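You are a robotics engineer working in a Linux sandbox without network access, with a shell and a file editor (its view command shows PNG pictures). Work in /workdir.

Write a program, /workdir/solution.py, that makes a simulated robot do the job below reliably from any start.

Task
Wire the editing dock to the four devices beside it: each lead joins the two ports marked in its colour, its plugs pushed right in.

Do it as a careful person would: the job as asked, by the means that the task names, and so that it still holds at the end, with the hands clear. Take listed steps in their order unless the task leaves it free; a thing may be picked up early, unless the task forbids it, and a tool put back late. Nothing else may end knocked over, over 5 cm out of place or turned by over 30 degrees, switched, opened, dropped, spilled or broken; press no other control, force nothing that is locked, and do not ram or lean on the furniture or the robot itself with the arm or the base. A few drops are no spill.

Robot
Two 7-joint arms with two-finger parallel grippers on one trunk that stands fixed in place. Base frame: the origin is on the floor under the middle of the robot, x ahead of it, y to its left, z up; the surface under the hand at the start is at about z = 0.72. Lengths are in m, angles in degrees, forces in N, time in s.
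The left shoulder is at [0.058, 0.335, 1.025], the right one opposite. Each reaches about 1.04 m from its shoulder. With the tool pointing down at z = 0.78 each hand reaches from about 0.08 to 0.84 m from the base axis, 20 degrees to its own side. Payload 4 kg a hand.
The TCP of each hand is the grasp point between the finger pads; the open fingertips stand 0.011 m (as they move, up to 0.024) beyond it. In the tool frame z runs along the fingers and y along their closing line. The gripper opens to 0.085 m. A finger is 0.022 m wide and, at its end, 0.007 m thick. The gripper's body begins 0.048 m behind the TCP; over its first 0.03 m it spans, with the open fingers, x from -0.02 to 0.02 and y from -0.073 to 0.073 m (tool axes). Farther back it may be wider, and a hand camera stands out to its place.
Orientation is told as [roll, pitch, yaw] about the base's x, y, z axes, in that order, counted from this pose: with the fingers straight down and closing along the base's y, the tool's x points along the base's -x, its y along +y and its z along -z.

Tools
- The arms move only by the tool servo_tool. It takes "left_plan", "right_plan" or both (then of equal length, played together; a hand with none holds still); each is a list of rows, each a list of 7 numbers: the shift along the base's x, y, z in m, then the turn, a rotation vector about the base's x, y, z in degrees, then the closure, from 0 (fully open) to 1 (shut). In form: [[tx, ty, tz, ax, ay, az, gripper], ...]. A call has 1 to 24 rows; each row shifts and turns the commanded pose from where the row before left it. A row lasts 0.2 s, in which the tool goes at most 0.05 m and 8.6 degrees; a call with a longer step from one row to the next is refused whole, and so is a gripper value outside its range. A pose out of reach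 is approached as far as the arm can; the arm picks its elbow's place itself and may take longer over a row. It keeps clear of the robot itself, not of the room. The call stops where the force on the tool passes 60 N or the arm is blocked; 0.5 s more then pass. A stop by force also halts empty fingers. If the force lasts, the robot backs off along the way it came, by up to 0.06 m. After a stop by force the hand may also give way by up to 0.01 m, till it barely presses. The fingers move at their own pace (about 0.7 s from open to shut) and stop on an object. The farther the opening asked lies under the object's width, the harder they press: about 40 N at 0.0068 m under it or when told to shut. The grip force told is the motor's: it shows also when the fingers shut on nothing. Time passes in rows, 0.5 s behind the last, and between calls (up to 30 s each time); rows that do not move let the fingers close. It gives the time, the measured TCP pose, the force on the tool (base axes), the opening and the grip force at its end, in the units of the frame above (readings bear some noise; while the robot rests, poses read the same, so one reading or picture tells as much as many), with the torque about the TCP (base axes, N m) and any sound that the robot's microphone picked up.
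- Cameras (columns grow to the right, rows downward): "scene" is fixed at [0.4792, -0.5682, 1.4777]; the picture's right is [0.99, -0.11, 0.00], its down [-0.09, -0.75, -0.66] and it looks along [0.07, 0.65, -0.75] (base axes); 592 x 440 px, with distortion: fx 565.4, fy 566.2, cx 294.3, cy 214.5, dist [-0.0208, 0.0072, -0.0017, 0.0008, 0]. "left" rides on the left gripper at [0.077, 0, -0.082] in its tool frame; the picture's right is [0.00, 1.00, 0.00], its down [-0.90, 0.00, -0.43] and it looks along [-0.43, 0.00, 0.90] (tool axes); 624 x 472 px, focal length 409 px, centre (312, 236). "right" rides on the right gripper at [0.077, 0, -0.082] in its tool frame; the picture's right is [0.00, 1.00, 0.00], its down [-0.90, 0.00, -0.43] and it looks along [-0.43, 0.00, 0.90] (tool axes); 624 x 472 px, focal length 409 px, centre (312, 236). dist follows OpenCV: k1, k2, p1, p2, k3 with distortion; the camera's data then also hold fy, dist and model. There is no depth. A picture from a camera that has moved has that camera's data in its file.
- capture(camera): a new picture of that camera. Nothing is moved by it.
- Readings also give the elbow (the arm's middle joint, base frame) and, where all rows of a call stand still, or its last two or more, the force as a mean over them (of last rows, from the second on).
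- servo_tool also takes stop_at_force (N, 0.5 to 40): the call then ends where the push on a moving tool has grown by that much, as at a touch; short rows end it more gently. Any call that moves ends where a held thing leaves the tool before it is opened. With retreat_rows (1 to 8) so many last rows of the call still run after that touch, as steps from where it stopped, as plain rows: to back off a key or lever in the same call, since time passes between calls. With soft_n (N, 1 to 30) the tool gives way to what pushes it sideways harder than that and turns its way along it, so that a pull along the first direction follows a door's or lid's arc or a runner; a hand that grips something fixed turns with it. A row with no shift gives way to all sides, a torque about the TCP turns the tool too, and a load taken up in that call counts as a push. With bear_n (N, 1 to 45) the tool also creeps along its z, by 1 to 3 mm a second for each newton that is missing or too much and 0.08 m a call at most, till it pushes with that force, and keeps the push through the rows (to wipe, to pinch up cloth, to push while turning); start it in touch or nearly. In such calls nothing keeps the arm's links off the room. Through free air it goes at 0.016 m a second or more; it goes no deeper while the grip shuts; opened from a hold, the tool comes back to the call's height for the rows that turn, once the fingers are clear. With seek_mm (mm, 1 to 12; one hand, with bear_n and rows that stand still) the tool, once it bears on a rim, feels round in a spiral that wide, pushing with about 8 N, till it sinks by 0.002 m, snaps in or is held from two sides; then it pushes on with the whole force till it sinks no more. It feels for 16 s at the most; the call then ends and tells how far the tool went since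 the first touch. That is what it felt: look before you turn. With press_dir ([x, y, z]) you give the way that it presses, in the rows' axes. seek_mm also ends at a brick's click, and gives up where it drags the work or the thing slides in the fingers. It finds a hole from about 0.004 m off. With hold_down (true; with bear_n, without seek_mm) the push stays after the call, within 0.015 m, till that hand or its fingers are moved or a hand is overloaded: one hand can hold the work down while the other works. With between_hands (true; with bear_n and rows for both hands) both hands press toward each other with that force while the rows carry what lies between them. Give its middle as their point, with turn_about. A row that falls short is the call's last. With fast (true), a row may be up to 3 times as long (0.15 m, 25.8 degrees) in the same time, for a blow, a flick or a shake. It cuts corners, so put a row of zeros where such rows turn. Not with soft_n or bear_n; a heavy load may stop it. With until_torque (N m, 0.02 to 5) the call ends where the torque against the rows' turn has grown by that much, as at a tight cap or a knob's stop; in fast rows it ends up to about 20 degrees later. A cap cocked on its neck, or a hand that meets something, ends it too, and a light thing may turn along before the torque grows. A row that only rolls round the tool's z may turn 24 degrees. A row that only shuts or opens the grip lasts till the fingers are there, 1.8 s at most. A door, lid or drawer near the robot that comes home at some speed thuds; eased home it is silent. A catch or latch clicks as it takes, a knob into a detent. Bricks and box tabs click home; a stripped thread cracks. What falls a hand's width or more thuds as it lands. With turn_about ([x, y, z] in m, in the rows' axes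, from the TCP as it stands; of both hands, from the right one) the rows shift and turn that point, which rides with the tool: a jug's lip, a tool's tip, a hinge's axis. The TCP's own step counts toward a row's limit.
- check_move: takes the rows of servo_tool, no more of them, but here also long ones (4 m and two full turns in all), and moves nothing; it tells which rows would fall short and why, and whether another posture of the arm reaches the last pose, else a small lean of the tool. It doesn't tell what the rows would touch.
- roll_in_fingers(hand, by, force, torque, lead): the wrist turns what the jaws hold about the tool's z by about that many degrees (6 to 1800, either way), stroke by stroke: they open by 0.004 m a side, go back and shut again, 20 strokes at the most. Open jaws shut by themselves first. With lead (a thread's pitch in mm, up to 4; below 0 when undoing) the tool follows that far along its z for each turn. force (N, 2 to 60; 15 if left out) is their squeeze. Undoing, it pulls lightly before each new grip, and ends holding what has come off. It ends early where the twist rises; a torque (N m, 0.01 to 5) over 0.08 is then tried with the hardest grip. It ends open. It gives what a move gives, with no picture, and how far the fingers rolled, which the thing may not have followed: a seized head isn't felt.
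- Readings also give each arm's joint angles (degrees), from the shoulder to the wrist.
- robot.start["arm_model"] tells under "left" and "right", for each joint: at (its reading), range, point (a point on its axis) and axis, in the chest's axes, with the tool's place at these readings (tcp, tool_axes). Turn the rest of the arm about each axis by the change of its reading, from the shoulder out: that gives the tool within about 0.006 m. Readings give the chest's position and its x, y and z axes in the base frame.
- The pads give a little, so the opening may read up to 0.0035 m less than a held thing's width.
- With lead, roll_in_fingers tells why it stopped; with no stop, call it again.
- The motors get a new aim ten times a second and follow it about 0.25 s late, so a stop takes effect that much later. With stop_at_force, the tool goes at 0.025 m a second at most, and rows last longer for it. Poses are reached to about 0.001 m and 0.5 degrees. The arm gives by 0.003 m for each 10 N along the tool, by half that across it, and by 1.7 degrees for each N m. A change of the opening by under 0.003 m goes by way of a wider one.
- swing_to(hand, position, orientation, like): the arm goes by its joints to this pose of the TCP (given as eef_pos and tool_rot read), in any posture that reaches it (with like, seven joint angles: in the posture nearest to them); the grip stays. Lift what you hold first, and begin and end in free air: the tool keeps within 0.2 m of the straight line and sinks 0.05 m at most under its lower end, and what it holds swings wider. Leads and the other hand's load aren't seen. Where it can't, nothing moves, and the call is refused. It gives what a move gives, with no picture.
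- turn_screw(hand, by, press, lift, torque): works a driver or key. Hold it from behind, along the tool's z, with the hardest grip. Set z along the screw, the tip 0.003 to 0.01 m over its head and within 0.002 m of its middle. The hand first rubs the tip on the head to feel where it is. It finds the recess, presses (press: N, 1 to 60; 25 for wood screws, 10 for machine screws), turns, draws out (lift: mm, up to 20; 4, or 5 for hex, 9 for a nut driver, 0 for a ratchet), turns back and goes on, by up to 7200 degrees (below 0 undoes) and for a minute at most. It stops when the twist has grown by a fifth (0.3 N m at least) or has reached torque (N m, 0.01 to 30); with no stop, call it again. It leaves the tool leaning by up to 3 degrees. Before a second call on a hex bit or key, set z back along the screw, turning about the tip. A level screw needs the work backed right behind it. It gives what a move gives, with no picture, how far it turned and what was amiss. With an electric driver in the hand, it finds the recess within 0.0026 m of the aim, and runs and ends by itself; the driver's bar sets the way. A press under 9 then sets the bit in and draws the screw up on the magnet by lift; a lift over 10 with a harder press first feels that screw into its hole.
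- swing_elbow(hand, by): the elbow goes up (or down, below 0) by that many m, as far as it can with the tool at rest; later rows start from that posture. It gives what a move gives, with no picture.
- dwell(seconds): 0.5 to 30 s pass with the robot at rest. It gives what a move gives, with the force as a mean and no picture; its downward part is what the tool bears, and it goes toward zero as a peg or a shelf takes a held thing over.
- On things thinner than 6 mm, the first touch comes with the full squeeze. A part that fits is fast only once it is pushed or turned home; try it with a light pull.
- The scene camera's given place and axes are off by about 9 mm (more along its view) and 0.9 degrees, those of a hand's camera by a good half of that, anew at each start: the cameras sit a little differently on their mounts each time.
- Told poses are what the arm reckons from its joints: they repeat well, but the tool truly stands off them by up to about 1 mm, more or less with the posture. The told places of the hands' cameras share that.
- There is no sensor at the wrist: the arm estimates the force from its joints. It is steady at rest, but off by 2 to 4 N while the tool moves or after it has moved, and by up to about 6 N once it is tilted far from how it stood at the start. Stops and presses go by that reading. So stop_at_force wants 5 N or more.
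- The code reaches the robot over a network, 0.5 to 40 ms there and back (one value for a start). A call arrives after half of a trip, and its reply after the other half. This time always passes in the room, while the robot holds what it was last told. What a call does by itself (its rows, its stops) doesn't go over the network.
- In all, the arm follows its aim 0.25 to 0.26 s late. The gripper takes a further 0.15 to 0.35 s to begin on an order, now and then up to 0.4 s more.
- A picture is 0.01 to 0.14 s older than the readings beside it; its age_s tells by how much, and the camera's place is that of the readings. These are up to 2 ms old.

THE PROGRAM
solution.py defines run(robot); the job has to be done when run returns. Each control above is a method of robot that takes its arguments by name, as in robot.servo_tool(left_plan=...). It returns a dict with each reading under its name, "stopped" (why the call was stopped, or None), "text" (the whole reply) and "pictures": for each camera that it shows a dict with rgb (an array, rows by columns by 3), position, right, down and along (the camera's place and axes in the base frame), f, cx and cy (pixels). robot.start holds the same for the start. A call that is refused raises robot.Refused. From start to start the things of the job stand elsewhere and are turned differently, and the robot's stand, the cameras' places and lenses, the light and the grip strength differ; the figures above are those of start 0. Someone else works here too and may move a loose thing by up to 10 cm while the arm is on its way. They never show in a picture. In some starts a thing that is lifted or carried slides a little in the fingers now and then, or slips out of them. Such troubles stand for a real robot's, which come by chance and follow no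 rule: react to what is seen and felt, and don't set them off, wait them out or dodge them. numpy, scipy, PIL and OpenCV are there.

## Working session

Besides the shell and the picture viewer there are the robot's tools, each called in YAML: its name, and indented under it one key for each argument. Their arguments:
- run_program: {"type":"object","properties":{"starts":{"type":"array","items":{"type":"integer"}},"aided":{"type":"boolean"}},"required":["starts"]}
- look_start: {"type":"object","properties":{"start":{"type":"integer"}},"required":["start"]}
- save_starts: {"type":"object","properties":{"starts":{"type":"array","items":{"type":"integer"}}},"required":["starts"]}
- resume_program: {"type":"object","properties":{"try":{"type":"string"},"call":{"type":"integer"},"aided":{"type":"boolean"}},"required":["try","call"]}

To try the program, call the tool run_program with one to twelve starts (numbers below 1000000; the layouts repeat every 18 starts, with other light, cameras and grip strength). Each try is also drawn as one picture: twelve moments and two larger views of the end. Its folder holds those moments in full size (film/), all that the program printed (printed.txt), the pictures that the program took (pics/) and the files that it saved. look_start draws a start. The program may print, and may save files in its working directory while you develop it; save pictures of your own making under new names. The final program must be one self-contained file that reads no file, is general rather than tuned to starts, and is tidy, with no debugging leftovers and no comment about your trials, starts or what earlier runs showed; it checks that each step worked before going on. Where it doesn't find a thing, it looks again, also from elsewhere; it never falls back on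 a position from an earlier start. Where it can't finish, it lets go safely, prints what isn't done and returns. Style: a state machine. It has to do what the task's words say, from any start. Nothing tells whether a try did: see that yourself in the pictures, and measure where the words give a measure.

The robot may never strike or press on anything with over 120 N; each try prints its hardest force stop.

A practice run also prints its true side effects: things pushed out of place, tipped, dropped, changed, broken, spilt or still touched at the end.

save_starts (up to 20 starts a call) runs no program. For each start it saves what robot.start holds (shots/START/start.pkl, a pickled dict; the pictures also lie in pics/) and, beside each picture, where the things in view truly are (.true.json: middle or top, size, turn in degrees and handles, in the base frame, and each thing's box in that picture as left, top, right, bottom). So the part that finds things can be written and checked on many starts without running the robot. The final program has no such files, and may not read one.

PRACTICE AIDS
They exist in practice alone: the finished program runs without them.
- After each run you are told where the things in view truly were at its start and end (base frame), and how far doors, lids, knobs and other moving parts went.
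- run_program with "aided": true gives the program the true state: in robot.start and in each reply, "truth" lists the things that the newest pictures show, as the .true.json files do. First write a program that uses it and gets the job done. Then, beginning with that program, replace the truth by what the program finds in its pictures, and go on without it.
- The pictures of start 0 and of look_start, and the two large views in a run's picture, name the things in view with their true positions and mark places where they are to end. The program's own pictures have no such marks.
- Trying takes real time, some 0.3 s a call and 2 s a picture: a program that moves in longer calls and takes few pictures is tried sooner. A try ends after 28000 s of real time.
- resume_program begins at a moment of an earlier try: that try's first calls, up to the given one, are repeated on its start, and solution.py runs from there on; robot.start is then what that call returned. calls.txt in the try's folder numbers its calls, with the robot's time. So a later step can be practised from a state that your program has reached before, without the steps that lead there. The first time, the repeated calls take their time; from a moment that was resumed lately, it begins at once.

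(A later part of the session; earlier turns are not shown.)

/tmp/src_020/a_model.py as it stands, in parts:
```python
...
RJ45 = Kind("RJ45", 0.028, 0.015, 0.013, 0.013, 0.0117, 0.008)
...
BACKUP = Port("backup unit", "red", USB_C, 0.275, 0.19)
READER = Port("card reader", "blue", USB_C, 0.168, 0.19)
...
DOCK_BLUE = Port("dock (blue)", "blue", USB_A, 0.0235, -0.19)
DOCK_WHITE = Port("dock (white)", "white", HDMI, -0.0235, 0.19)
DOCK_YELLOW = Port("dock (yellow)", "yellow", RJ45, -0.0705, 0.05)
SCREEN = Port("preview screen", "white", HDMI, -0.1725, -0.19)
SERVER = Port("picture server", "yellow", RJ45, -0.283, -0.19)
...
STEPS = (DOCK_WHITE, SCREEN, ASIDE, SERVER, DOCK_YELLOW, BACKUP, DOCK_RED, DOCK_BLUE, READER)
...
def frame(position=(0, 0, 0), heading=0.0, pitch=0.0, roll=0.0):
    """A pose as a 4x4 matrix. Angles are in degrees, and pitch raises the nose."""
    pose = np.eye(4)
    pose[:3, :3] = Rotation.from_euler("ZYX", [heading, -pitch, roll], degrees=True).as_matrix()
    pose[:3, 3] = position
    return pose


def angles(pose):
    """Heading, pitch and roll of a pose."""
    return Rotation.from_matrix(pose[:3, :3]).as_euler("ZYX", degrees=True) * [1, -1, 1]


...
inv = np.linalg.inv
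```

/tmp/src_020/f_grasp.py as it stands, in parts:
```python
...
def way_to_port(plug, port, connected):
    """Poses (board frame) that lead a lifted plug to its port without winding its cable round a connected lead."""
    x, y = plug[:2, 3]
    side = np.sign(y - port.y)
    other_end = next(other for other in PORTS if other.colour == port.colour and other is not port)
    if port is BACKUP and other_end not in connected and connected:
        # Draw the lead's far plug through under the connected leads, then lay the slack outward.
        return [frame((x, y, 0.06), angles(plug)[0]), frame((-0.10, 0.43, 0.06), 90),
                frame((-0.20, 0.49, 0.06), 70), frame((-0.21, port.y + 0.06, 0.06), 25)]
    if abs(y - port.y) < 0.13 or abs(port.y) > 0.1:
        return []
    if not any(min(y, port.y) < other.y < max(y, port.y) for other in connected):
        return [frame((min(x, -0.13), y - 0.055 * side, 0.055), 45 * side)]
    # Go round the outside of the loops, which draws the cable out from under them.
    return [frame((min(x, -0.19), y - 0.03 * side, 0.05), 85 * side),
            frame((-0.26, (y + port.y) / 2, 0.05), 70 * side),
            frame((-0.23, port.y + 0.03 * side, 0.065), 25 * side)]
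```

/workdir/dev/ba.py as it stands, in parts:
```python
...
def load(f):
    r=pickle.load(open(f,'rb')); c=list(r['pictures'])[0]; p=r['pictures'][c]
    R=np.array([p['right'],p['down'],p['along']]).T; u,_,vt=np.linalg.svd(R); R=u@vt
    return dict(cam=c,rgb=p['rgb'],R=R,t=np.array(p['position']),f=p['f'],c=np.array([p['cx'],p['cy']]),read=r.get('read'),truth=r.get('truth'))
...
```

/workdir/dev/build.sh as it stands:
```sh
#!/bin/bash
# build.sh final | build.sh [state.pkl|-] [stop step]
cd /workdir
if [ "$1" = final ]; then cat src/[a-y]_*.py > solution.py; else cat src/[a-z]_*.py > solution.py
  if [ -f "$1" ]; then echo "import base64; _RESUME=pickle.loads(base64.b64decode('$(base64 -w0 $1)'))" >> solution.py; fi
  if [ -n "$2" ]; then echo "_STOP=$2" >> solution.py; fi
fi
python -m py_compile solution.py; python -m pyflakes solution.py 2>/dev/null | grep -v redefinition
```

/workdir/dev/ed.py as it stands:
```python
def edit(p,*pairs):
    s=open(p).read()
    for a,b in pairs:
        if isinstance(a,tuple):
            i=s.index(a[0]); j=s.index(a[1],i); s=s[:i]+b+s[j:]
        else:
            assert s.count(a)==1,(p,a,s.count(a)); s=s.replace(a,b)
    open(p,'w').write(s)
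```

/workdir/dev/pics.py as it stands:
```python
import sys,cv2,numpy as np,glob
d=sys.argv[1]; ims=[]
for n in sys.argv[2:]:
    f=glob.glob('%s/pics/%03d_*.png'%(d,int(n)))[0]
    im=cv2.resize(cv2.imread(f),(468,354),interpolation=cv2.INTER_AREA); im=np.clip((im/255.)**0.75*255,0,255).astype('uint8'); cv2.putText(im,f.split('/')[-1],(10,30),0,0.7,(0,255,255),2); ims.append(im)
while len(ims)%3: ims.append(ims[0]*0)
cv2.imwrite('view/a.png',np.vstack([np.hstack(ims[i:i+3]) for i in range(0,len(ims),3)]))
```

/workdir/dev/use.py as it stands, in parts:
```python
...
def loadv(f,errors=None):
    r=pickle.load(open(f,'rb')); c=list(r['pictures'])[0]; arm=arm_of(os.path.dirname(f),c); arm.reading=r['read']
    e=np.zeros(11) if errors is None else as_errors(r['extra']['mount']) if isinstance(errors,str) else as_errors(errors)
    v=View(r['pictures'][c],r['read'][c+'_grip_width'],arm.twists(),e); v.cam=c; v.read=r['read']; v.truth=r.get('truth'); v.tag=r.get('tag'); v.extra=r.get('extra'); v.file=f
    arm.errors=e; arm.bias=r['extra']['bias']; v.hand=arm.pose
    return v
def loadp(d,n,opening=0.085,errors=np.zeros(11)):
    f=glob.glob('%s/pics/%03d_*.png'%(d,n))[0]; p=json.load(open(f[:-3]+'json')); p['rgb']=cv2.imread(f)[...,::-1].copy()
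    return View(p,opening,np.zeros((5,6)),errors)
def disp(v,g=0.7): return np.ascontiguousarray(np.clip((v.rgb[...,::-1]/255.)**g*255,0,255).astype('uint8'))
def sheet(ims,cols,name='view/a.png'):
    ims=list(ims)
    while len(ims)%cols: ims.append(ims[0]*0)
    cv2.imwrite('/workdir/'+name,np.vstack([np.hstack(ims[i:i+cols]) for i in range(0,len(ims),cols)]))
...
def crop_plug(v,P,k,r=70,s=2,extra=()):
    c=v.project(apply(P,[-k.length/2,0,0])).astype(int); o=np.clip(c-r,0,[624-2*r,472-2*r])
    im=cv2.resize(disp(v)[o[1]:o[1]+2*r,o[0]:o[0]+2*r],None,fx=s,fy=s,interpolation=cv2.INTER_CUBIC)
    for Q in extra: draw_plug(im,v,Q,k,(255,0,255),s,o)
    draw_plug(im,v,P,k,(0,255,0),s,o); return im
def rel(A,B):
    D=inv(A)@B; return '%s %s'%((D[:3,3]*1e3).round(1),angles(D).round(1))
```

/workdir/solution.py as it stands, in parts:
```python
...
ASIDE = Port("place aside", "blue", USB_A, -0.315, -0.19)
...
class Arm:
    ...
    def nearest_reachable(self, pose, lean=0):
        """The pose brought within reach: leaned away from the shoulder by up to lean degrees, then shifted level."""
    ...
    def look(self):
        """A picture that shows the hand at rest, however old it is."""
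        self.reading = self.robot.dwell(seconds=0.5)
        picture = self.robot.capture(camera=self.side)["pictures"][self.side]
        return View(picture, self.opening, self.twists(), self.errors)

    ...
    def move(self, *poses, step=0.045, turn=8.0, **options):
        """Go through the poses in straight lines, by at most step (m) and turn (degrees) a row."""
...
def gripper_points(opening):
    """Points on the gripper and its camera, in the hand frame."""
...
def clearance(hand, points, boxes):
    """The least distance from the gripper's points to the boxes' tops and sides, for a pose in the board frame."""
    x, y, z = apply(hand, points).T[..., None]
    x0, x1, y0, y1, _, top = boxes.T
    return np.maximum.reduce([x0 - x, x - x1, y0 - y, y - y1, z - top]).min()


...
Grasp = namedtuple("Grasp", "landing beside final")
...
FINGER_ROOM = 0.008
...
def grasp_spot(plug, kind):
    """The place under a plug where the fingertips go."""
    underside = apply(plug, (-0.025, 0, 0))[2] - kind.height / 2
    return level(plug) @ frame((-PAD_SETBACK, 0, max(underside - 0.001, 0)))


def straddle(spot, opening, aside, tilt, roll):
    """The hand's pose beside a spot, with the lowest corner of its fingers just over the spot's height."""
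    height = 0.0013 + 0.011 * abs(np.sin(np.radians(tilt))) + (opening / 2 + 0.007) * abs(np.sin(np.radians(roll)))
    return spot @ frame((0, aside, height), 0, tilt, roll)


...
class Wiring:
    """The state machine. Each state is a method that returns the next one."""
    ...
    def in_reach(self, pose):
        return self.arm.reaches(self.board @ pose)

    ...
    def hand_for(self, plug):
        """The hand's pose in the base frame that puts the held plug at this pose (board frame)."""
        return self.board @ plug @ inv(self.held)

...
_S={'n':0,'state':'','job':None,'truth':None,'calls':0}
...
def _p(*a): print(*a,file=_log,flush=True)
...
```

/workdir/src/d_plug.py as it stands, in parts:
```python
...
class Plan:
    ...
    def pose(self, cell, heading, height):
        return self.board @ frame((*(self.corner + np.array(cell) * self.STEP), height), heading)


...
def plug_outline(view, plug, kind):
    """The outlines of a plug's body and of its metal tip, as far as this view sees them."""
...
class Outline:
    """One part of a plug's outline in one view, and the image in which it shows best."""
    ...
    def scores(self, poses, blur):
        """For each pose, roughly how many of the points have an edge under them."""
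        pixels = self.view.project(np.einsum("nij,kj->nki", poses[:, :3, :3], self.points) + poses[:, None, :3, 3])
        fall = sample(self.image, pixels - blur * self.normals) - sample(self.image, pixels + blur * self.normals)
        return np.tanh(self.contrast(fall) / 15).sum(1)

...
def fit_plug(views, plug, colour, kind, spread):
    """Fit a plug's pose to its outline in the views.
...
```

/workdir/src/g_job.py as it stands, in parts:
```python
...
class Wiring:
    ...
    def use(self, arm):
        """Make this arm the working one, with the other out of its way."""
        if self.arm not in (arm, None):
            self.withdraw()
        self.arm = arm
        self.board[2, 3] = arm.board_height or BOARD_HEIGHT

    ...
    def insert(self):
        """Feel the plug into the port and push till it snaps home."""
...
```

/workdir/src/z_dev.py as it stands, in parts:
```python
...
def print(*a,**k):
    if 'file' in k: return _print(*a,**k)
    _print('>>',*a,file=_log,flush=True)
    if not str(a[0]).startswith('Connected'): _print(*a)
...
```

```bash
cd /workdir; python - <<'E'
import sys; sys.path.insert(0,'dev')
from ed import edit
edit('src/f_grasp.py',
(('    # Go round the outside of the loops','\n\n' if False else '    return [frame((min(x, -0.19)'),'''    # Go round the outside of the loops, which draws the cable out from under them.
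    outside = frame((min(x, -0.19), y - 0.03 * side, 0.05), 85 * side)
    if other_end not in connected:
        # Turn early, so that the cable bends instead of pushing its free plug on under another lead.
        return [outside] + [frame((out, port.y + part * (y - port.y), 0.045), heading * side)
                            for out, part, heading in ((-0.27, 0.62, 62), (-0.265, 0.35, 27), (-0.2, 0.08, 7))]
'''),
('''    return [frame((min(x, -0.19), y - 0.03 * side, 0.05), 85 * side),
            frame((-0.26, (y + port.y) / 2, 0.05), 70 * side),
''','''    return [outside, frame((-0.26, (y + port.y) / 2, 0.05), 70 * side),
'''))
E
tail -24 src/f_grasp.py
python - <<'E'
exec(open('/workdir/dev/use.py').read())
ims=[]
for n in (149,152,163,166,177):
    v=loadp('runs/023_start5005',n,0.015); ims.append(cv2.resize(disp(v,0.55)[270:460,232:392],None,fx=2.6,fy=2.6,interpolation=cv2.INTER_CUBIC))
v=loadv('runs/024_start5005/cap_025.pkl'); ims.append(cv2.resize(disp(v,0.55)[270:460,232:392],None,fx=2.6,fy=2.6,interpolation=cv2.INTER_CUBIC))
sheet(ims,3)
print(v.extra['held'], open('runs/023_start5005/pics/149_left.json').read()[:900])
E
```

```text
    return None


def way_to_port(plug, port, connected):
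    """Poses (board frame) that lead a lifted plug to its port without winding its cable round a connected lead."""
    x, y = plug[:2, 3]
    side = np.sign(y - port.y)
    other_end = next(other for other in PORTS if other.colour == port.colour and other is not port)
    if port is BACKUP and other_end not in connected and connected:
        # Draw the lead's far plug through under the connected leads, then lay the slack outward.
        return [frame((x, y, 0.06), angles(plug)[0]), frame((-0.10, 0.43, 0.06), 90),
                frame((-0.20, 0.49, 0.06), 70), frame((-0.21, port.y + 0.06, 0.06), 25)]
    if abs(y - port.y) < 0.13 or abs(port.y) > 0.1:
        return []
    if not any(min(y, port.y) < other.y < max(y, port.y) for other in connected):
        return [frame((min(x, -0.13), y - 0.055 * side, 0.055), 45 * side)]
    # Go round the outside of the loops, which draws the cable out from under them.
    outside = frame((min(x, -0.19), y - 0.03 * side, 0.05), 85 * side)
    if other_end not in connected:
        # Turn early, so that the cable bends instead of pushing its free plug on under another lead.
        return [outside] + [frame((out, port.y + part * (y - port.y), 0.045), heading * side)
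                            for out, part, heading in ((-0.27, 0.62, 62), (-0.265, 0.35, 27), (-0.2, 0.08, 7))]
    return [outside, frame((-0.26, (y + port.y) / 2, 0.05), 70 * side),
            frame((-0.23, port.y + 0.03 * side, 0.065), 25 * side)]
[[ 0.9589 -0.0016  0.2839  0.0174]
 [-0.      1.      0.0055 -0.    ]
 [-0.2839 -0.0053  0.9588 -0.0033]
 [ 0.      0.      0.      1.    ]] {"position": [0.546, 0.1592, 0.8514], "right": [-0.7141, 0.7, -0.0007], "down": [0.5095, 0.5205, 0.6853], "along": [0.4801, 0.489, -0.7283], "f": 409.1, "cx": 312.0, "cy": 236.0, "age_s": 0.084}
```

View /workdir/view/a.png

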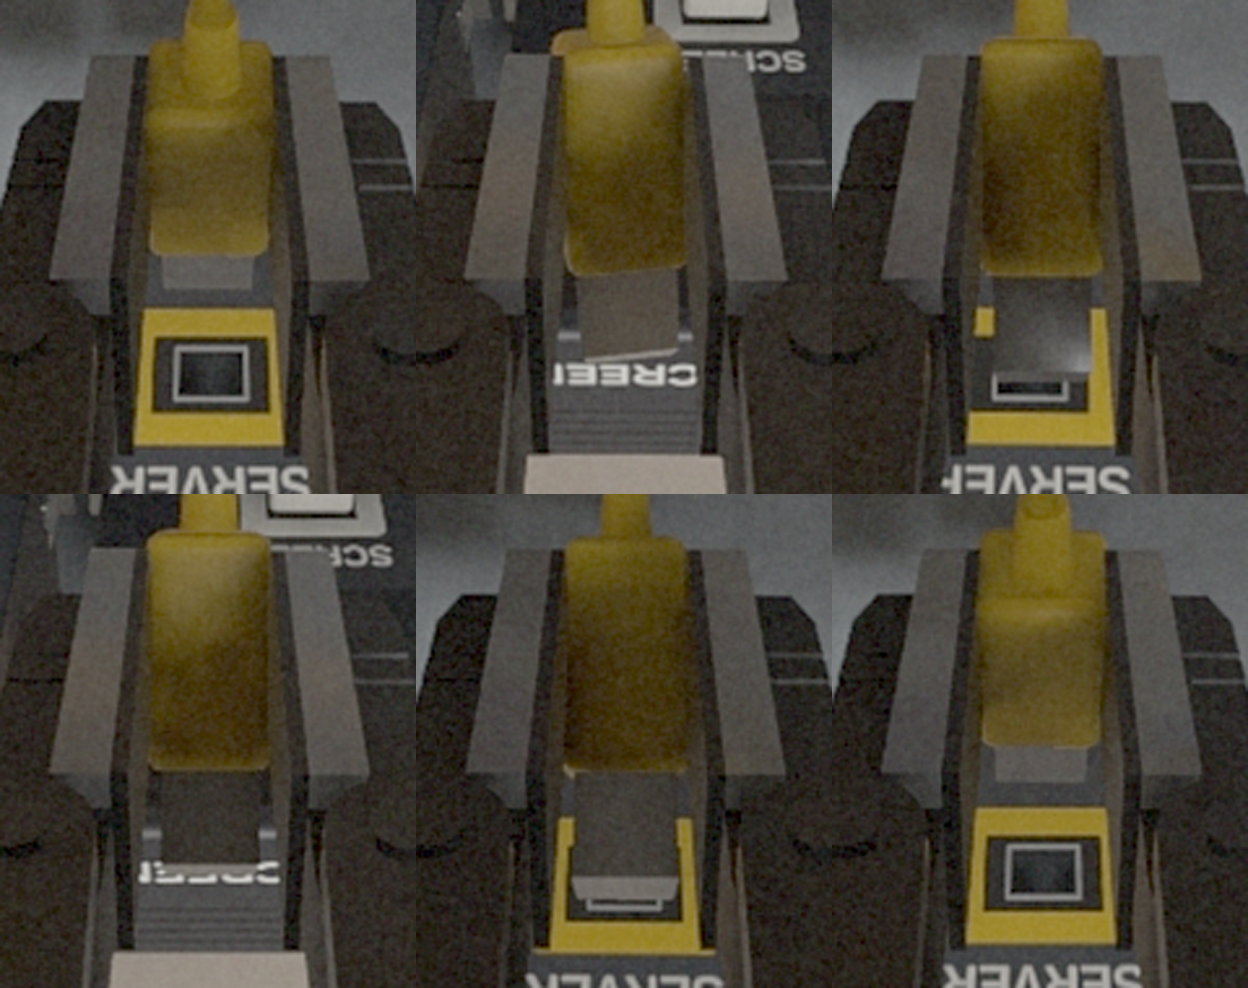

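```bash
cd /workdir; python dev/pics.py runs/023_start5005 205 208 220 224 230 241 245 252 261 266 272 284; awk 'NR>=260 && NR<=330' runs/023_start5005/calls.txt | awk '{printf "%s:%s:%s ", $1,$2,substr($4,1,3)}'
```

```text
260:376.3:ser 261:377.4:ser 262:381.4:ser 263:383.4:ser 264:385.3:swi 265:386.3:dwe 266:386.3:cap 267:387.6:ser 268:388.5:ser 269:405.8:ser 270:407.7:ser 271:409.0:ser 272:410.4:ser 273:411.4:dwe 274:411.4:cap 275:412.3:ser 276:413.8:ser 277:414.8:dwe 278:414.8:cap 279:417.4:ser 280:418.4:dwe 281:418.4:cap 282:419.6:ser 283:420.6:dwe 284:420.6:cap 285:421.6:ser 286:423.7:ser 287:424.8:ser 288:426.5:ser 289:427.6:ser 290:428.9:ser 291:429.9:dwe 292:429.9:cap 293:431.6:ser 294:432.9:ser 295:434.0:ser 296:435.0:dwe 297:435.0:cap 298:436.6:ser 299:437.6:dwe 300:437.6:cap 301:440.1:ser 302:441.1:dwe 303:441.1:cap 304:442.2:ser 305:443.2:dwe 306:443.2:cap 307:444.3:ser 308:446.4:ser 309:447.3:ser 310:449.0:ser 311:450.1:ser 312:451.0:ser 313:452.0:dwe 314:452.0:cap 315:453.7:ser 316:455.0:ser 317:456.6:ser 318:457.6:dwe 319:457.6:cap 320:458.4:ser 321:459.9:ser 322:460.9:dwe 323:460.9:cap 324:463.4:ser 325:464.4:dwe 326:464.4:cap 327:465.5:ser 328:466.5:dwe 329:466.5:cap 330:467.6:ser 
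```

View /workdir/view/a.png

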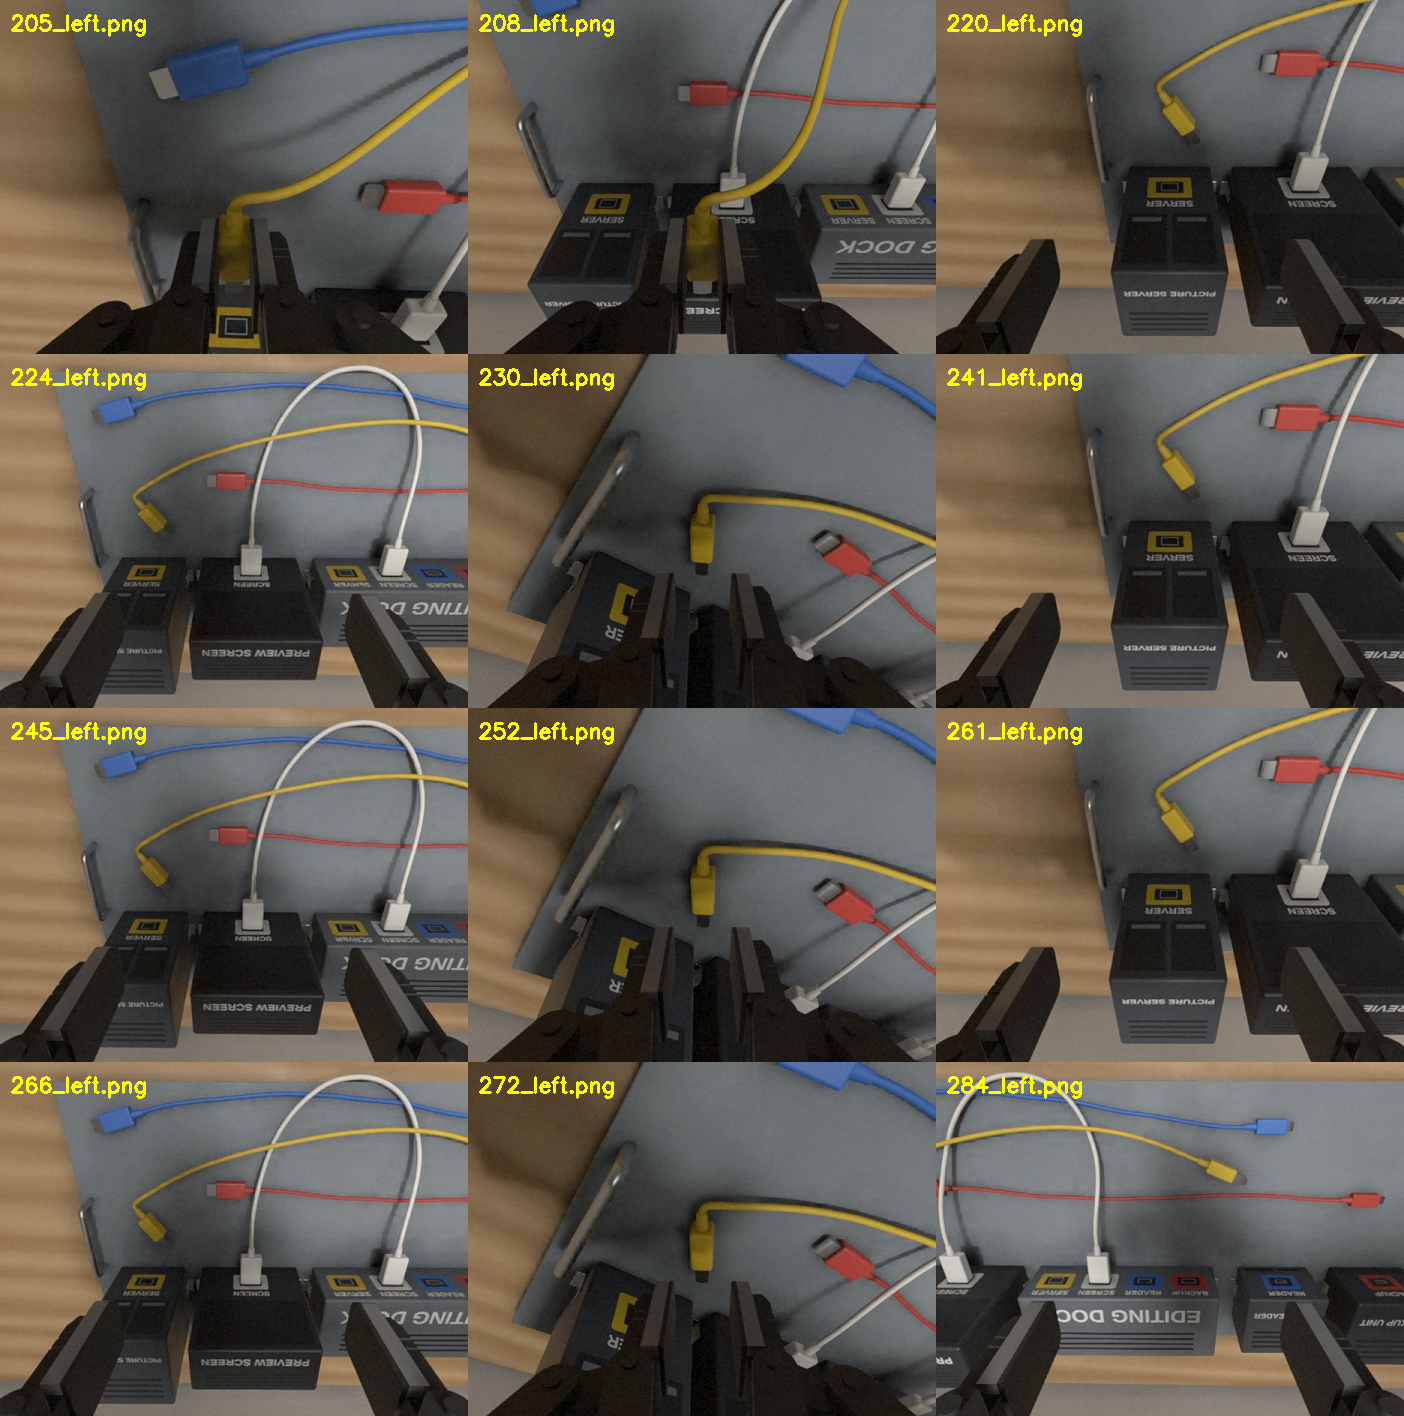

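```bash
cd /workdir; cat > dev/t_turn.py <<'E'
exec(open('/workdir/dev/use.py').read())
ref=loadv('runs/024_start5005/cap_025.pkl','own'); ch=inv(ref.pose)@ref.hand; held=ref.extra['held']
PIV=frame((0,0,0.005))
ims=[]
for n in (149,152,163,166,177,205):
    v=loadp('runs/023_start5005',n,0.015); hand=v.pose@ch
    out=[]
    for t in (0,15,30,45,60,75,-15,-30,-45):
        P0=hand@PIV@frame(pitch=t)@inv(PIV)@held
        P,seen=fit_plug([v],P0,'yellow',RJ45,(0.004,0.0007,0.002,3,5,1) if t else (0.004, 0.0007, 0.0008, 3, 2.5, 1))
        out.append((seen,t,P))
    print(n,' '.join('%d:%.2f(%.0f)'%(t,s,angles(inv(hand)@P)[1]) for s,t,P in out))
    s,t,P=max(out,key=lambda o:o[0]); print('   ',rel(hand,P))
    ims.append(crop_plug(v,P,RJ45,70,3,[out[0][2]]))
sheet(ims,3)
E
python dev/t_turn.py
```

```text
149 0:0.87(-17) 15:0.87(-7) 30:0.44(9) 45:0.63(32) 60:0.53(41) 75:0.52(59) -15:0.74(-27) -30:0.57(-40) -45:0.82(-61)
    [17.1 -0.2 -3.5] [ -0.2 -17.2   0. ]
152 0:0.50(-15) 15:0.48(-1) 30:0.50(13) 45:0.39(28) 60:0.48(43) 75:0.48(60) -15:0.39(-24) -30:0.54(-42) -45:0.83(-57)
    [  6.8   0.3 -15.3] [  0.2 -57.4  -2.9]
163 0:0.43(-17) 15:0.52(-3) 30:0.54(16) 45:0.48(27) 60:0.54(48) 75:0.46(59) -15:0.30(-21) -30:0.22(-44) -45:0.65(-60)
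    [  6.3  -0.2 -16.8] [  0.1 -59.7  -0.4]
166 0:0.50(-16) 15:0.67(-3) 30:0.65(15) 45:0.70(32) 60:0.69(44) 75:0.59(60) -15:0.44(-28) -30:0.46(-42) -45:0.72(-58)
    [  6.2   0.  -16.2] [ -0.3 -57.8   1.5]
177 0:0.31(-16) 15:0.43(-4) 30:0.33(14) 45:0.37(30) 60:0.28(44) 75:0.30(59) -15:0.26(-30) -30:0.24(-43) -45:0.62(-59)
    [  6.5  -0.2 -16. ] [  0.3 -59.3  -0.7]
205 0:0.52(-16) 15:0.59(-7) 30:0.52(14) 45:0.50(33) 60:0.45(44) 75:0.41(59) -15:0.56(-26) -30:0.60(-46) -45:0.62(-62)
    [  6.6   0.  -17. ] [ -2.2 -61.7  -2. ]
```

View /workdir/view/a.png

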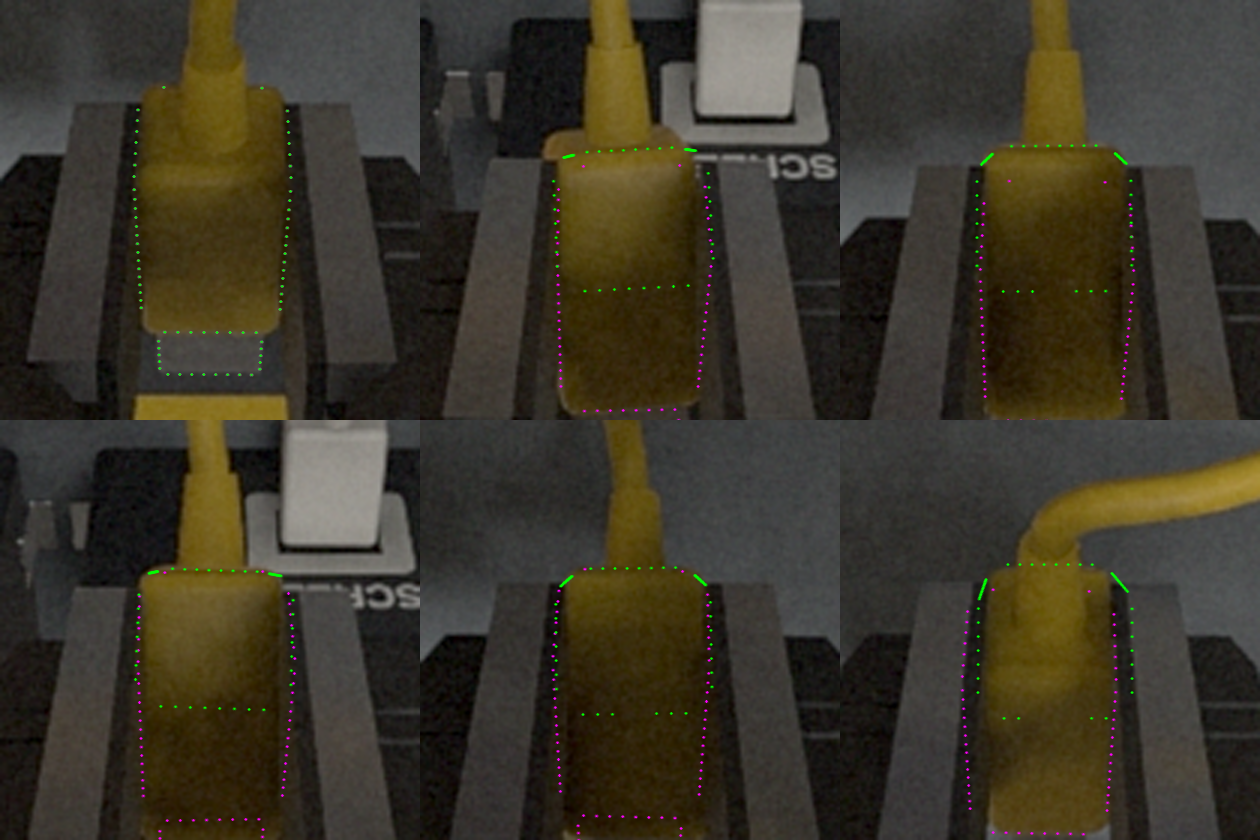

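```bash
cd /workdir; python - <<'E'
import glob,re,numpy as np
rows=[]
for f in sorted(glob.glob('runs/0[12]*/log.txt')):
    L=open(f).read().split('\n')
    for i,l in enumerate(L):
        if l.startswith('aim '):
            for k in range(i+1,min(i+4,len(L))):
                m=re.match(r'\s+fit (\w+) (\S+) 1 seen (\S+) at .*? moved \[(.*?)\] \[(.*?)\](.*)',L[k])
                if m:
                    rows.append((f.split('/')[1],m[1],m[2],float(m[3]),np.array(m[4].split(),float),np.array(m[5].split(),float),m[6],L[k-1].strip())); break
print(len(rows))
s=np.array([r[3] for r in rows]); d=np.array([r[4] for r in rows]); a=np.array([r[5] for r in rows])
print('seen pct',np.percentile(s,[1,5,25,50]),'dx',np.percentile(d[:,0],[1,5,50,95,99]),'dz',np.percentile(d[:,2],[1,5,50,95,99]),'pitch',np.percentile(a[:,1],[1,5,50,95,99]))
for r in rows:
    if r[3]<0.5 or abs(r[4][0]+0.7)>2 or abs(r[5][1])>4: print(*r)
E
```

```text
326
seen pct [0.495 0.57  0.66  0.745] dx [-2.95  -1.375 -0.1    2.1    2.875] dz [-0.975 -0.575 -0.     0.7    1.775] pitch [-1.825 -0.9    0.1    2.3    4.775]
014_start22 white HDMI 0.8 [ 2.1 -0.2 -0.3] [-0.2  1.8 -0. ]  err [ 1.3 -0.4  0.1] [-0.   0.9  0.2] pic 24 right
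016_start24 white HDMI 0.72 [1.6 0.3 1.3] [-0.3  4.9 -0.7]  err [ 0.9 -0.3  0.2] [ 0.3  0.1 -0.6] pic 24 right
016_start24 blue USB-A 0.65 [-7.6 -0.2 -1.2] [-1.5 -2.1  0.3]  err [-31.3   0.    1.2] [179.6   4.9   0.4] pic 67 right
016_start27 blue USB-A 0.91 [-3.1  0.  -1. ] [ 0.3 -2.4 -0.9]  err [-0.2 -0.8  1.3] [-0.2 -3.3 -1.2] pic 60 right
016_start37 red USB-A 0.83 [-2.8 -0.1 -0.9] [ 0.1 -2.   1.5]  err [-27.7  -0.1   2.5] [-179.6    3.5    2.7] pic 113 left
016_start41 white HDMI 0.72 [ 1.8 -0.3 -0.8] [-0.1  1.  -0.4]  err [ 0.6 -0.2  0.2] [-0.1 -0.3 -0.4] pic 18 left
017_start25 yellow RJ45 0.91 [-3.   0.8 -0.2] [-0.2 -0.8 -0.5]  err [-1.   1.1 -0.5] [ 0.  -1.4 -0.3] pic 39 left
017_start26 white HDMI 0.67 [ 2.1  0.3 -0. ] [-0.2  1.1  0.1]  err [0.3 0.8 0.5] [-0.1  0.1  0.3] pic 25 right
017_start28 white HDMI 0.56 [2.7 0.3 0.5] [ 1.3  0.6 -1. ]  err [-0.9  0.5 -0.7] [ 1.5 -1.2 -0.9] pic 25 right
017_start29 white HDMI 0.74 [ 1.5  0.3 -0.3] [-0.5  0.8  0.5]  err [-0.2  0.6  0.1] [1.1 0.7 0.7] pic 25 right
017_start30 white HDMI 0.69 [ 2.1  0.2 -1.3] [-0.1  1.9  0.3]  err [-3.7  0.2  0.4] [ 0.7 -0.2  0.4] pic 25 right
017_start30 red USB-A 0.65 [-3.1  0.2 -1. ] [ 0.9 -2.2  0.8]  err [-9.2  0.8  4. ] [ 1.4 -5.2  1. ] pic 50 right
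017_start31 white HDMI 0.44 [1.3 0.  0.6] [-0.5  1.9  0.5]  err [-0.8  0.9  0.5] [0.2 1.1 0.6] pic 24 right
017_start32 white HDMI 0.61 [ 2.5 -0.  -0.5] [-0.5  1.4  0.5]  err [0.2 0.1 1.1] [0.2 0.4 0.5] pic 25 right
017_start37 white HDMI 0.75 [ 1.4 -0.4 -0.2] [0.  0.5 0.5]  err [ 0.9  0.4 -0.6] [0.8 0.6 0.5] pic 18 left
018_start31 blue USB-C 0.63 [ 6.8 -0.1  1. ] [0.7 1.  1.1]  err [ 7.3 -0.3  0.1] [ 0.5 -1.   0.9] pic 5 left
018_start31 blue USB-C 0.47 [ 0.2 -0.2 -0.2] [-0.  -0.6  0. ]  err [-0.3 -0.1  0.2] [ 0.  -2.5 -0.2] pic 9 left
019_start1008 white HDMI 0.67 [ 2.1 -0.5  1.4] [-0.7  4.1  0.5]  err [ 0.5 -0.6  1.5] [0.2 3.2 0.4] pic 24 right
019_start1010 white HDMI 0.87 [ 2.1  0.2 -0.7] [-0.1  0.8  0.5]  err [0.8 0.4 0.4] [0.1 1.  0.2] pic 25 right
019_start1011 white HDMI 0.62 [ 2.  -0.6  0.3] [-0.4  0.9 -0. ]  err [ 0.2 -0.6  0.3] [ 0.6  0.6 -0.2] pic 25 right
019_start1023 white HDMI 0.7 [ 2.6 -0.1  0.1] [-0.2  2.1 -0.5]  err [ 0.1 -0.1  0.6] [ 0.1  0.4 -0.6] pic 25 right
019_start1024 white HDMI 0.59 [ 2.1  0.2 -0.6] [-0.4  0.7  0.2]  err [-0.1  0.3  0.1] [-0.3  0.   0.1] pic 25 right
019_start1025 white HDMI 0.8 [ 2.6 -0.  -0.8] [0.2 1.2 0.4]  err [ 1.  -0.2 -0.1] [0.9 1.3 0.5] pic 24 right
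019_start1999 white HDMI 0.8 [2.6 0.7 0.4] [-0.6  1.8  0.1]  err [ 0.7  0.6 -0. ] [ 0.2  0.7 -0.4] pic 18 left
019_start1999 red USB-A 1.0 [1.5 0.7 0. ] [-0.1  0.5 -0.4]  err [ 1.   1.6 -0.4] [ 0.5 -0.5 -0.2] pic 43 left
019_start2004 white HDMI 0.89 [ 2.7 -0.7 -0.1] [-0.2  3.   0.2]  err [-0.  -0.4  0.6] [0.1 3.  0. ] pic 24 right
019_start2007 white HDMI 0.85 [ 1.9 -0.3  0.4] [-0.5  1.2  0.1]  err [0.9 0.4 0.9] [ 0.8  1.1 -0.1] pic 24 right
019_start2009 white HDMI 0.7 [ 2.2 -0.2 -0.9] [0.2 0.2 0.6]  err [-1.1 -0.1  0.2] [1.1 0.2 0.4] pic 25 right
019_start2010 white HDMI 0.67 [ 2.9 -0.5  0.8] [-0.3  4.4  0.1]  err [ 1.8 -1.1  1.5] [0.3 4.7 0.4] pic 25 right
019_start2011 white HDMI 0.52 [2.8 0.8 0.5] [-0.1  1.6  0.2]  err [0.6 1.4 0.6] [0.3 0.7 0.4] pic 24 right
021_start3010 white HDMI 0.38 [ 1.2 -1.1 -0.4] [ 0.2 -1.   0.9]  err [ 2.5 -5.3 -1.2] [ 0.6 -2.9  1.1] pic 19 left
022_start3003 white HDMI 0.6 [1.5 0.  0.5] [-0.2  1.3  0.5]   pic 24 right
022_start3010 white HDMI 0.62 [2.8 0.1 1.9] [0.  6.2 0.3]   pic 24 right
022_start3012 white HDMI 0.67 [ 1.9 -0.3 -0. ] [-0.3  1.4  0.4]   pic 25 right
022_start3013 white HDMI 0.82 [ 2.3  0.1 -0.3] [-0.3  1.1 -0. ]   pic 24 right
022_start3016 white HDMI 0.61 [2.9 0.4 0.1] [ 0.1  2.3 -0.3]   pic 24 right
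022_start3017 white HDMI 0.85 [ 1.9 -0.  -0.5] [-0.2  0.6  0.6]   pic 25 right
022_start3017 blue USB-C 0.96 [2.1 0.4 0.9] [ 0.6  2.6 -0. ]   pic 61 left
022_start4001 white HDMI 0.54 [-2.1  0.3  1.9] [-0.4  5.8 -0.9]   pic 12 left
022_start4015 white HDMI 0.7 [ 4.  -0.7  2.2] [-0.7  6.6  0.1]   pic 20 left
022_start4033 white HDMI 0.63 [ 1.4 -0.1  0. ] [ 0.2  2.4 -0.2]   pic 18 left
024_start5005 white HDMI 0.69 [ 1.9 -0.4 -0.2] [-0.   1.7  0.4]  err [ 1.3 -0.7 -0.1] [0.3 1.  0.3] pic 17 left
024_start5017 white HDMI 0.49 [ 0.9 -0.3  0.7] [-0.3  3.2  0.8]  err [0.5 0.1 2.2] [0.4 2.  1.2] pic 25 right
```

```bash
cd /workdir; cat > dev/aims.py <<'E'
exec(open('/workdir/dev/use.py').read())
import re
def aim_caps(pattern):
    out=[]
    for f in sorted(glob.glob(pattern+'/log.txt')):
        L=open(f).read().split('\n')
        for i,l in enumerate(L):
            if l.startswith('aim '):
                for k in range(i+1,min(i+4,len(L))):
                    m=re.match(r'\s+pic (\d+)',L[k])
                    if m: out.append('%s/cap_%03d.pkl'%(os.path.dirname(f),int(m[1]))); break
    return [f for f in out if os.path.exists(f)]
E
python - <<'E'
exec(open('/workdir/dev/aims.py').read())
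fs=aim_caps('runs/022_start301[2367]'); ims=[]
for f in fs:
    v=loadv(f,'own'); port=STEPS[v.extra['port']]
    if port in (DOCK_WHITE,SCREEN,DOCK_YELLOW,BACKUP,DOCK_BLUE,READER,SERVER):
        ims.append(cv2.resize(disp(v,0.6)[250:420,262:362],None,fx=1.9,fy=1.9,interpolation=cv2.INTER_CUBIC))
sheet(ims[:21],7)
E
```

```text
(no output)
```

View /workdir/view/a.png

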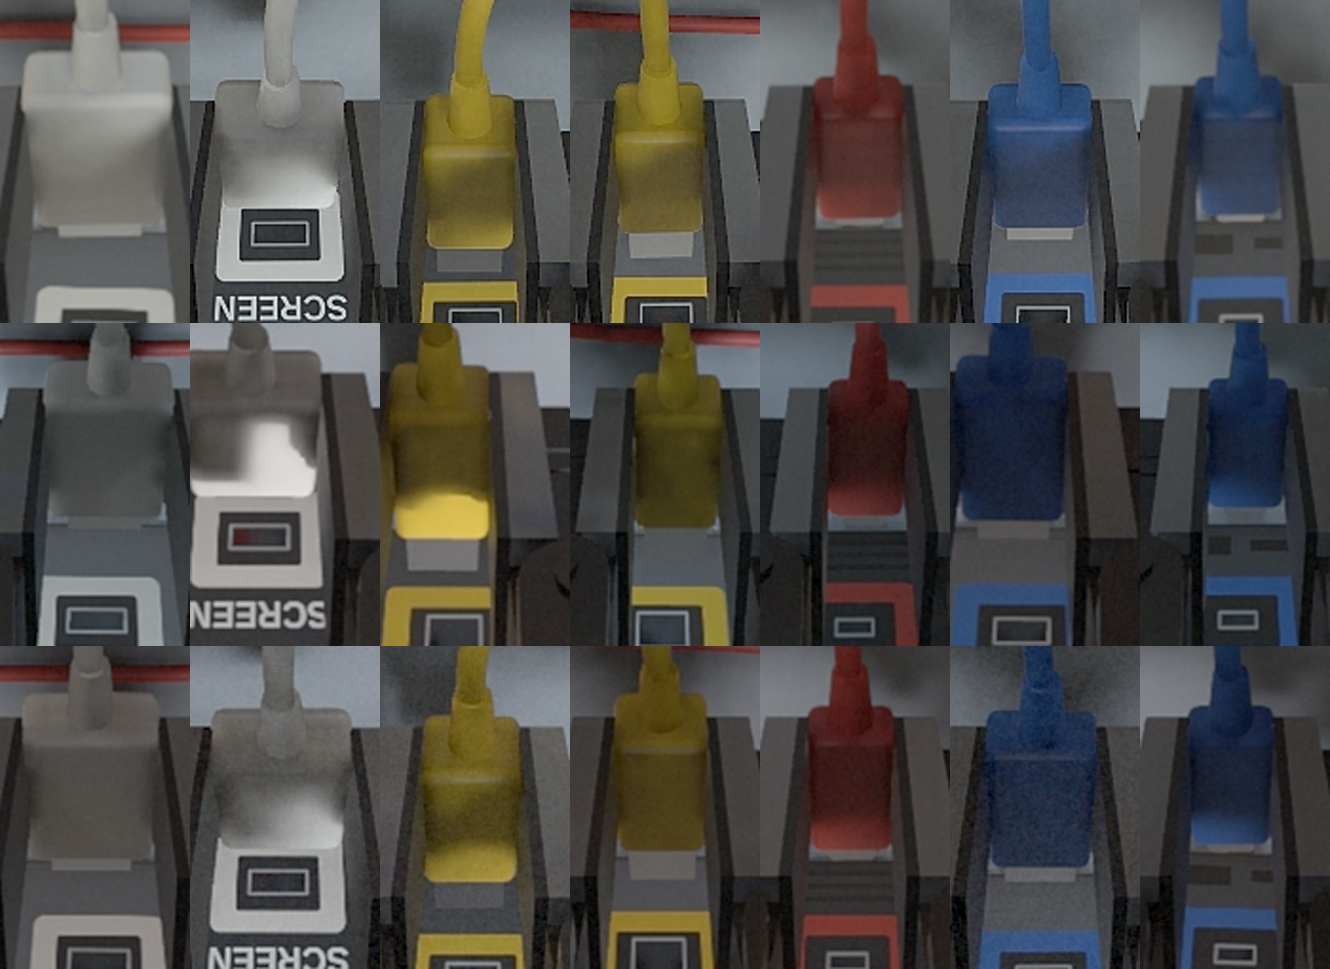

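```bash
cd /workdir; cat > dev/t_turn.py <<'E'
exec(open('/workdir/dev/aims.py').read())
PIV=frame((0,0,0.005))
TURNS=np.arange(-15,66,5); SL=np.arange(-0.008,0.0081,0.0004)
def table(view,hand,held,colour,kind):
    T=[]
    for turn in TURNS:
        plug=hand@PIV@frame(pitch=turn)@inv(PIV)@held
        poses=np.array([frame(s*(hand[:3,:3]@(0.7,0,0.7)))@plug for s in SL*0.7])
        body,tip=plug_outline(view,plug,kind)
        cross=lambda r:r[abs(r[:,1,1])>0.9]
        body,tip=cross(body),cross(tip) if len(tip) else tip
        parts=[(body[body[:,0,0]<-kind.length/2],colour),(body[body[:,0,0]>-kind.length/2],colour),(tip[tip[:,0,0]>kind.tip/2] if len(tip) else tip,'white')]
        T.append([Outline(view,plug,r,c).scores(poses,1.5)/len(r) if len(r) else 0*SL for r,c in parts])
    return np.array(T)
if __name__=='__main__':
    out=[]
    for f in aim_caps('runs/02[24]_*')+aim_caps('runs/019_*')+aim_caps('runs/017_*'):
        try: v=loadv(f,'own')
        except Exception as e: continue
        port=STEPS[v.extra['port']]
        out.append((f,port.name,0,table(v,v.hand,v.extra['held'],port.colour,port.kind)))
    ref=loadv('runs/024_start5005/cap_025.pkl','own'); ch=inv(ref.pose)@ref.hand; held=ref.extra['held']
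    for n in (152,163,166,177):
        v=loadp('runs/023_start5005',n,0.015); out.append((str(n),'server',45,table(v,v.pose@ch,held,'yellow',RJ45)))
    pickle.dump(out,open('/tmp/turn.pkl','wb')); print(len(out))
E
time python dev/t_turn.py; cat > dev/t_turn2.py <<'E'
import pickle,numpy as np,collections
TURNS=np.arange(-15,66,5); SL=np.arange(-0.008,0.0081,0.0004)
D=pickle.load(open('/tmp/turn.pkl','rb')); by=collections.defaultdict(list)
for f,name,true,T in D:
    S=(T*np.array([1,1,0.5])[:,None]).sum(1)-(SL/0.008)**2*0.3
    s=S.max(1); near=s[abs(TURNS)<=5].max(); far=s[TURNS>=20].max()
    if true: print(f,true,'near %.2f far %.2f at'%(near,far),TURNS[s.argmax()],s.round(1))
    else: by[name].append((far-near,f))
for k,v in by.items(): v.sort(reverse=True); print(k,len(v),'median %.2f'%np.median([a for a,_ in v]),[(round(a,2),f[5:]) for a,f in v[:3]])
E
python dev/t_turn2.py
```

```text
278
152 45 near 1.23 far 1.34 at 20 [0.8 0.8 0.8 0.7 1.2 1.1 1.2 1.3 1.2 1.  1.1 1.  0.9 0.9 0.7 0.9 0.8]
163 45 near 1.13 far 1.68 at 15 [0.9 0.9 1.1 0.9 0.8 1.7 1.8 1.7 1.2 1.4 1.3 1.2 1.3 1.5 1.3 1.3 1.2]
166 45 near 1.14 far 1.49 at 15 [1.  1.  1.1 1.  0.7 1.6 1.7 1.4 1.5 1.5 1.5 1.2 1.  1.  1.  1.1 1. ]
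177 45 near 1.15 far 1.42 at 10 [1.1 1.  1.1 1.  0.8 1.5 1.4 1.  1.3 1.4 1.3 1.4 1.3 1.2 1.3 1.4 1.4]
dock (white) 34 median -0.10 [(np.float64(0.63), '017_start30/cap_019.pkl'), (np.float64(0.52), '022_start4001/cap_012.pkl'), (np.float64(0.51), '019_start1010/cap_019.pkl')]
preview screen 34 median -0.01 [(np.float64(0.49), '019_start1999/cap_018.pkl'), (np.float64(0.47), '017_start30/cap_025.pkl'), (np.float64(0.37), '017_start37/cap_018.pkl')]
picture server 34 median -0.77 [(np.float64(-0.19), '019_start2007/cap_032.pkl'), (np.float64(-0.33), '022_start3010/cap_032.pkl'), (np.float64(-0.47), '019_start2011/cap_032.pkl')]
dock (yellow) 34 median -0.63 [(np.float64(-0.25), '022_start3013/cap_038.pkl'), (np.float64(-0.3), '017_start26/cap_039.pkl'), (np.float64(-0.36), '019_start2004/cap_038.pkl')]
backup unit 35 median -0.89 [(np.float64(-0.4), '019_start1008/cap_043.pkl'), (np.float64(-0.44), '019_start2010/cap_051.pkl'), (np.float64(-0.64), '017_start30/cap_044.pkl')]
dock (red) 35 median -0.61 [(np.float64(-0.28), '019_start2011/cap_049.pkl'), (np.float64(-0.33), '019_start1010/cap_050.pkl'), (np.float64(-0.35), '024_start5005/cap_042.pkl')]
dock (blue) 36 median -0.59 [(np.float64(-0.09), '019_start1010/cap_056.pkl'), (np.float64(-0.13), '019_start2004/cap_054.pkl'), (np.float64(-0.13), '022_start3003/cap_054.pkl')]
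card reader 32 median -0.69 [(np.float64(-0.28), '017_start30/cap_065.pkl'), (np.float64(-0.3), '017_start37/cap_054.pkl'), (np.float64(-0.34), '022_start3017/cap_061.pkl')]
real	0m17.682s
user	0m16.983s
sys	0m0.717s
```

```bash
cd /workdir; cat > dev/exp_turn.py <<'E'

# ---- experiment: pictures of plugs that are held at a wrong tilt
_turned={}
_take=Wiring.take; _aim=Wiring.aim
_TURNS=[45,25,35,55,20,40,-20,30,45]
def _take2(self):
    k=STEPS.index(self.port)
    if self.port is not ASIDE and k not in _turned:
        turn=_TURNS[(k+int(abs(self.board[1,3])*1000))%9]
        opening=self.port.kind.width+FINGER_ROOM; spot=grasp_spot(self.plug,self.port.kind)
        pose=straddle(spot,opening,0,15-turn,0)
        if not (self.grasp.landing-self.grasp.final).any() and self.in_reach(pose) and clearance(pose,gripper_points(opening),self.boxes)>0.003:
            _turned[k]=turn; self.grasp=Grasp(pose,pose,pose); _p('INJECT',turn)
            self.arm.move(self.arm.nearest_reachable(self.board@pose@frame((0,0,0.06))))
    return _take(self)
def _aim2(self):
    arm,port=self.arm,self.port; k=STEPS.index(port)
    nominal=frame((0.0175,0,-0.0035),0,-15)
    if _turned.get(k):
        for x,z in((-0.135,0.056),(-0.085,0.056)):
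            arm.move(arm.nearest_reachable(self.board@frame((x,port.y,z))@inv(nominal),15),step=0.02,turn=6); _S['state']='turned%d'%(x*1000); arm.look()
        _turned[k]=0
        arm.move(arm.nearest_reachable(self.hand_for(frame((-0.1,port.y,0.05))),15),step=0.02,turn=6)
        return self.set_down
    if self.aims==0:
        arm.move(arm.nearest_reachable(self.hand_for(frame((-0.135,port.y,0.056))),15),step=0.02,turn=6); _S['state']='level-135'; arm.look()
    return _aim(self)
_take2.__name__='take'; _aim2.__name__='aim'
Wiring.take=_take2; Wiring.aim=_aim2
E
bash dev/build.sh -; cat dev/exp_turn.py >> solution.py
```

```text
(no output)
```

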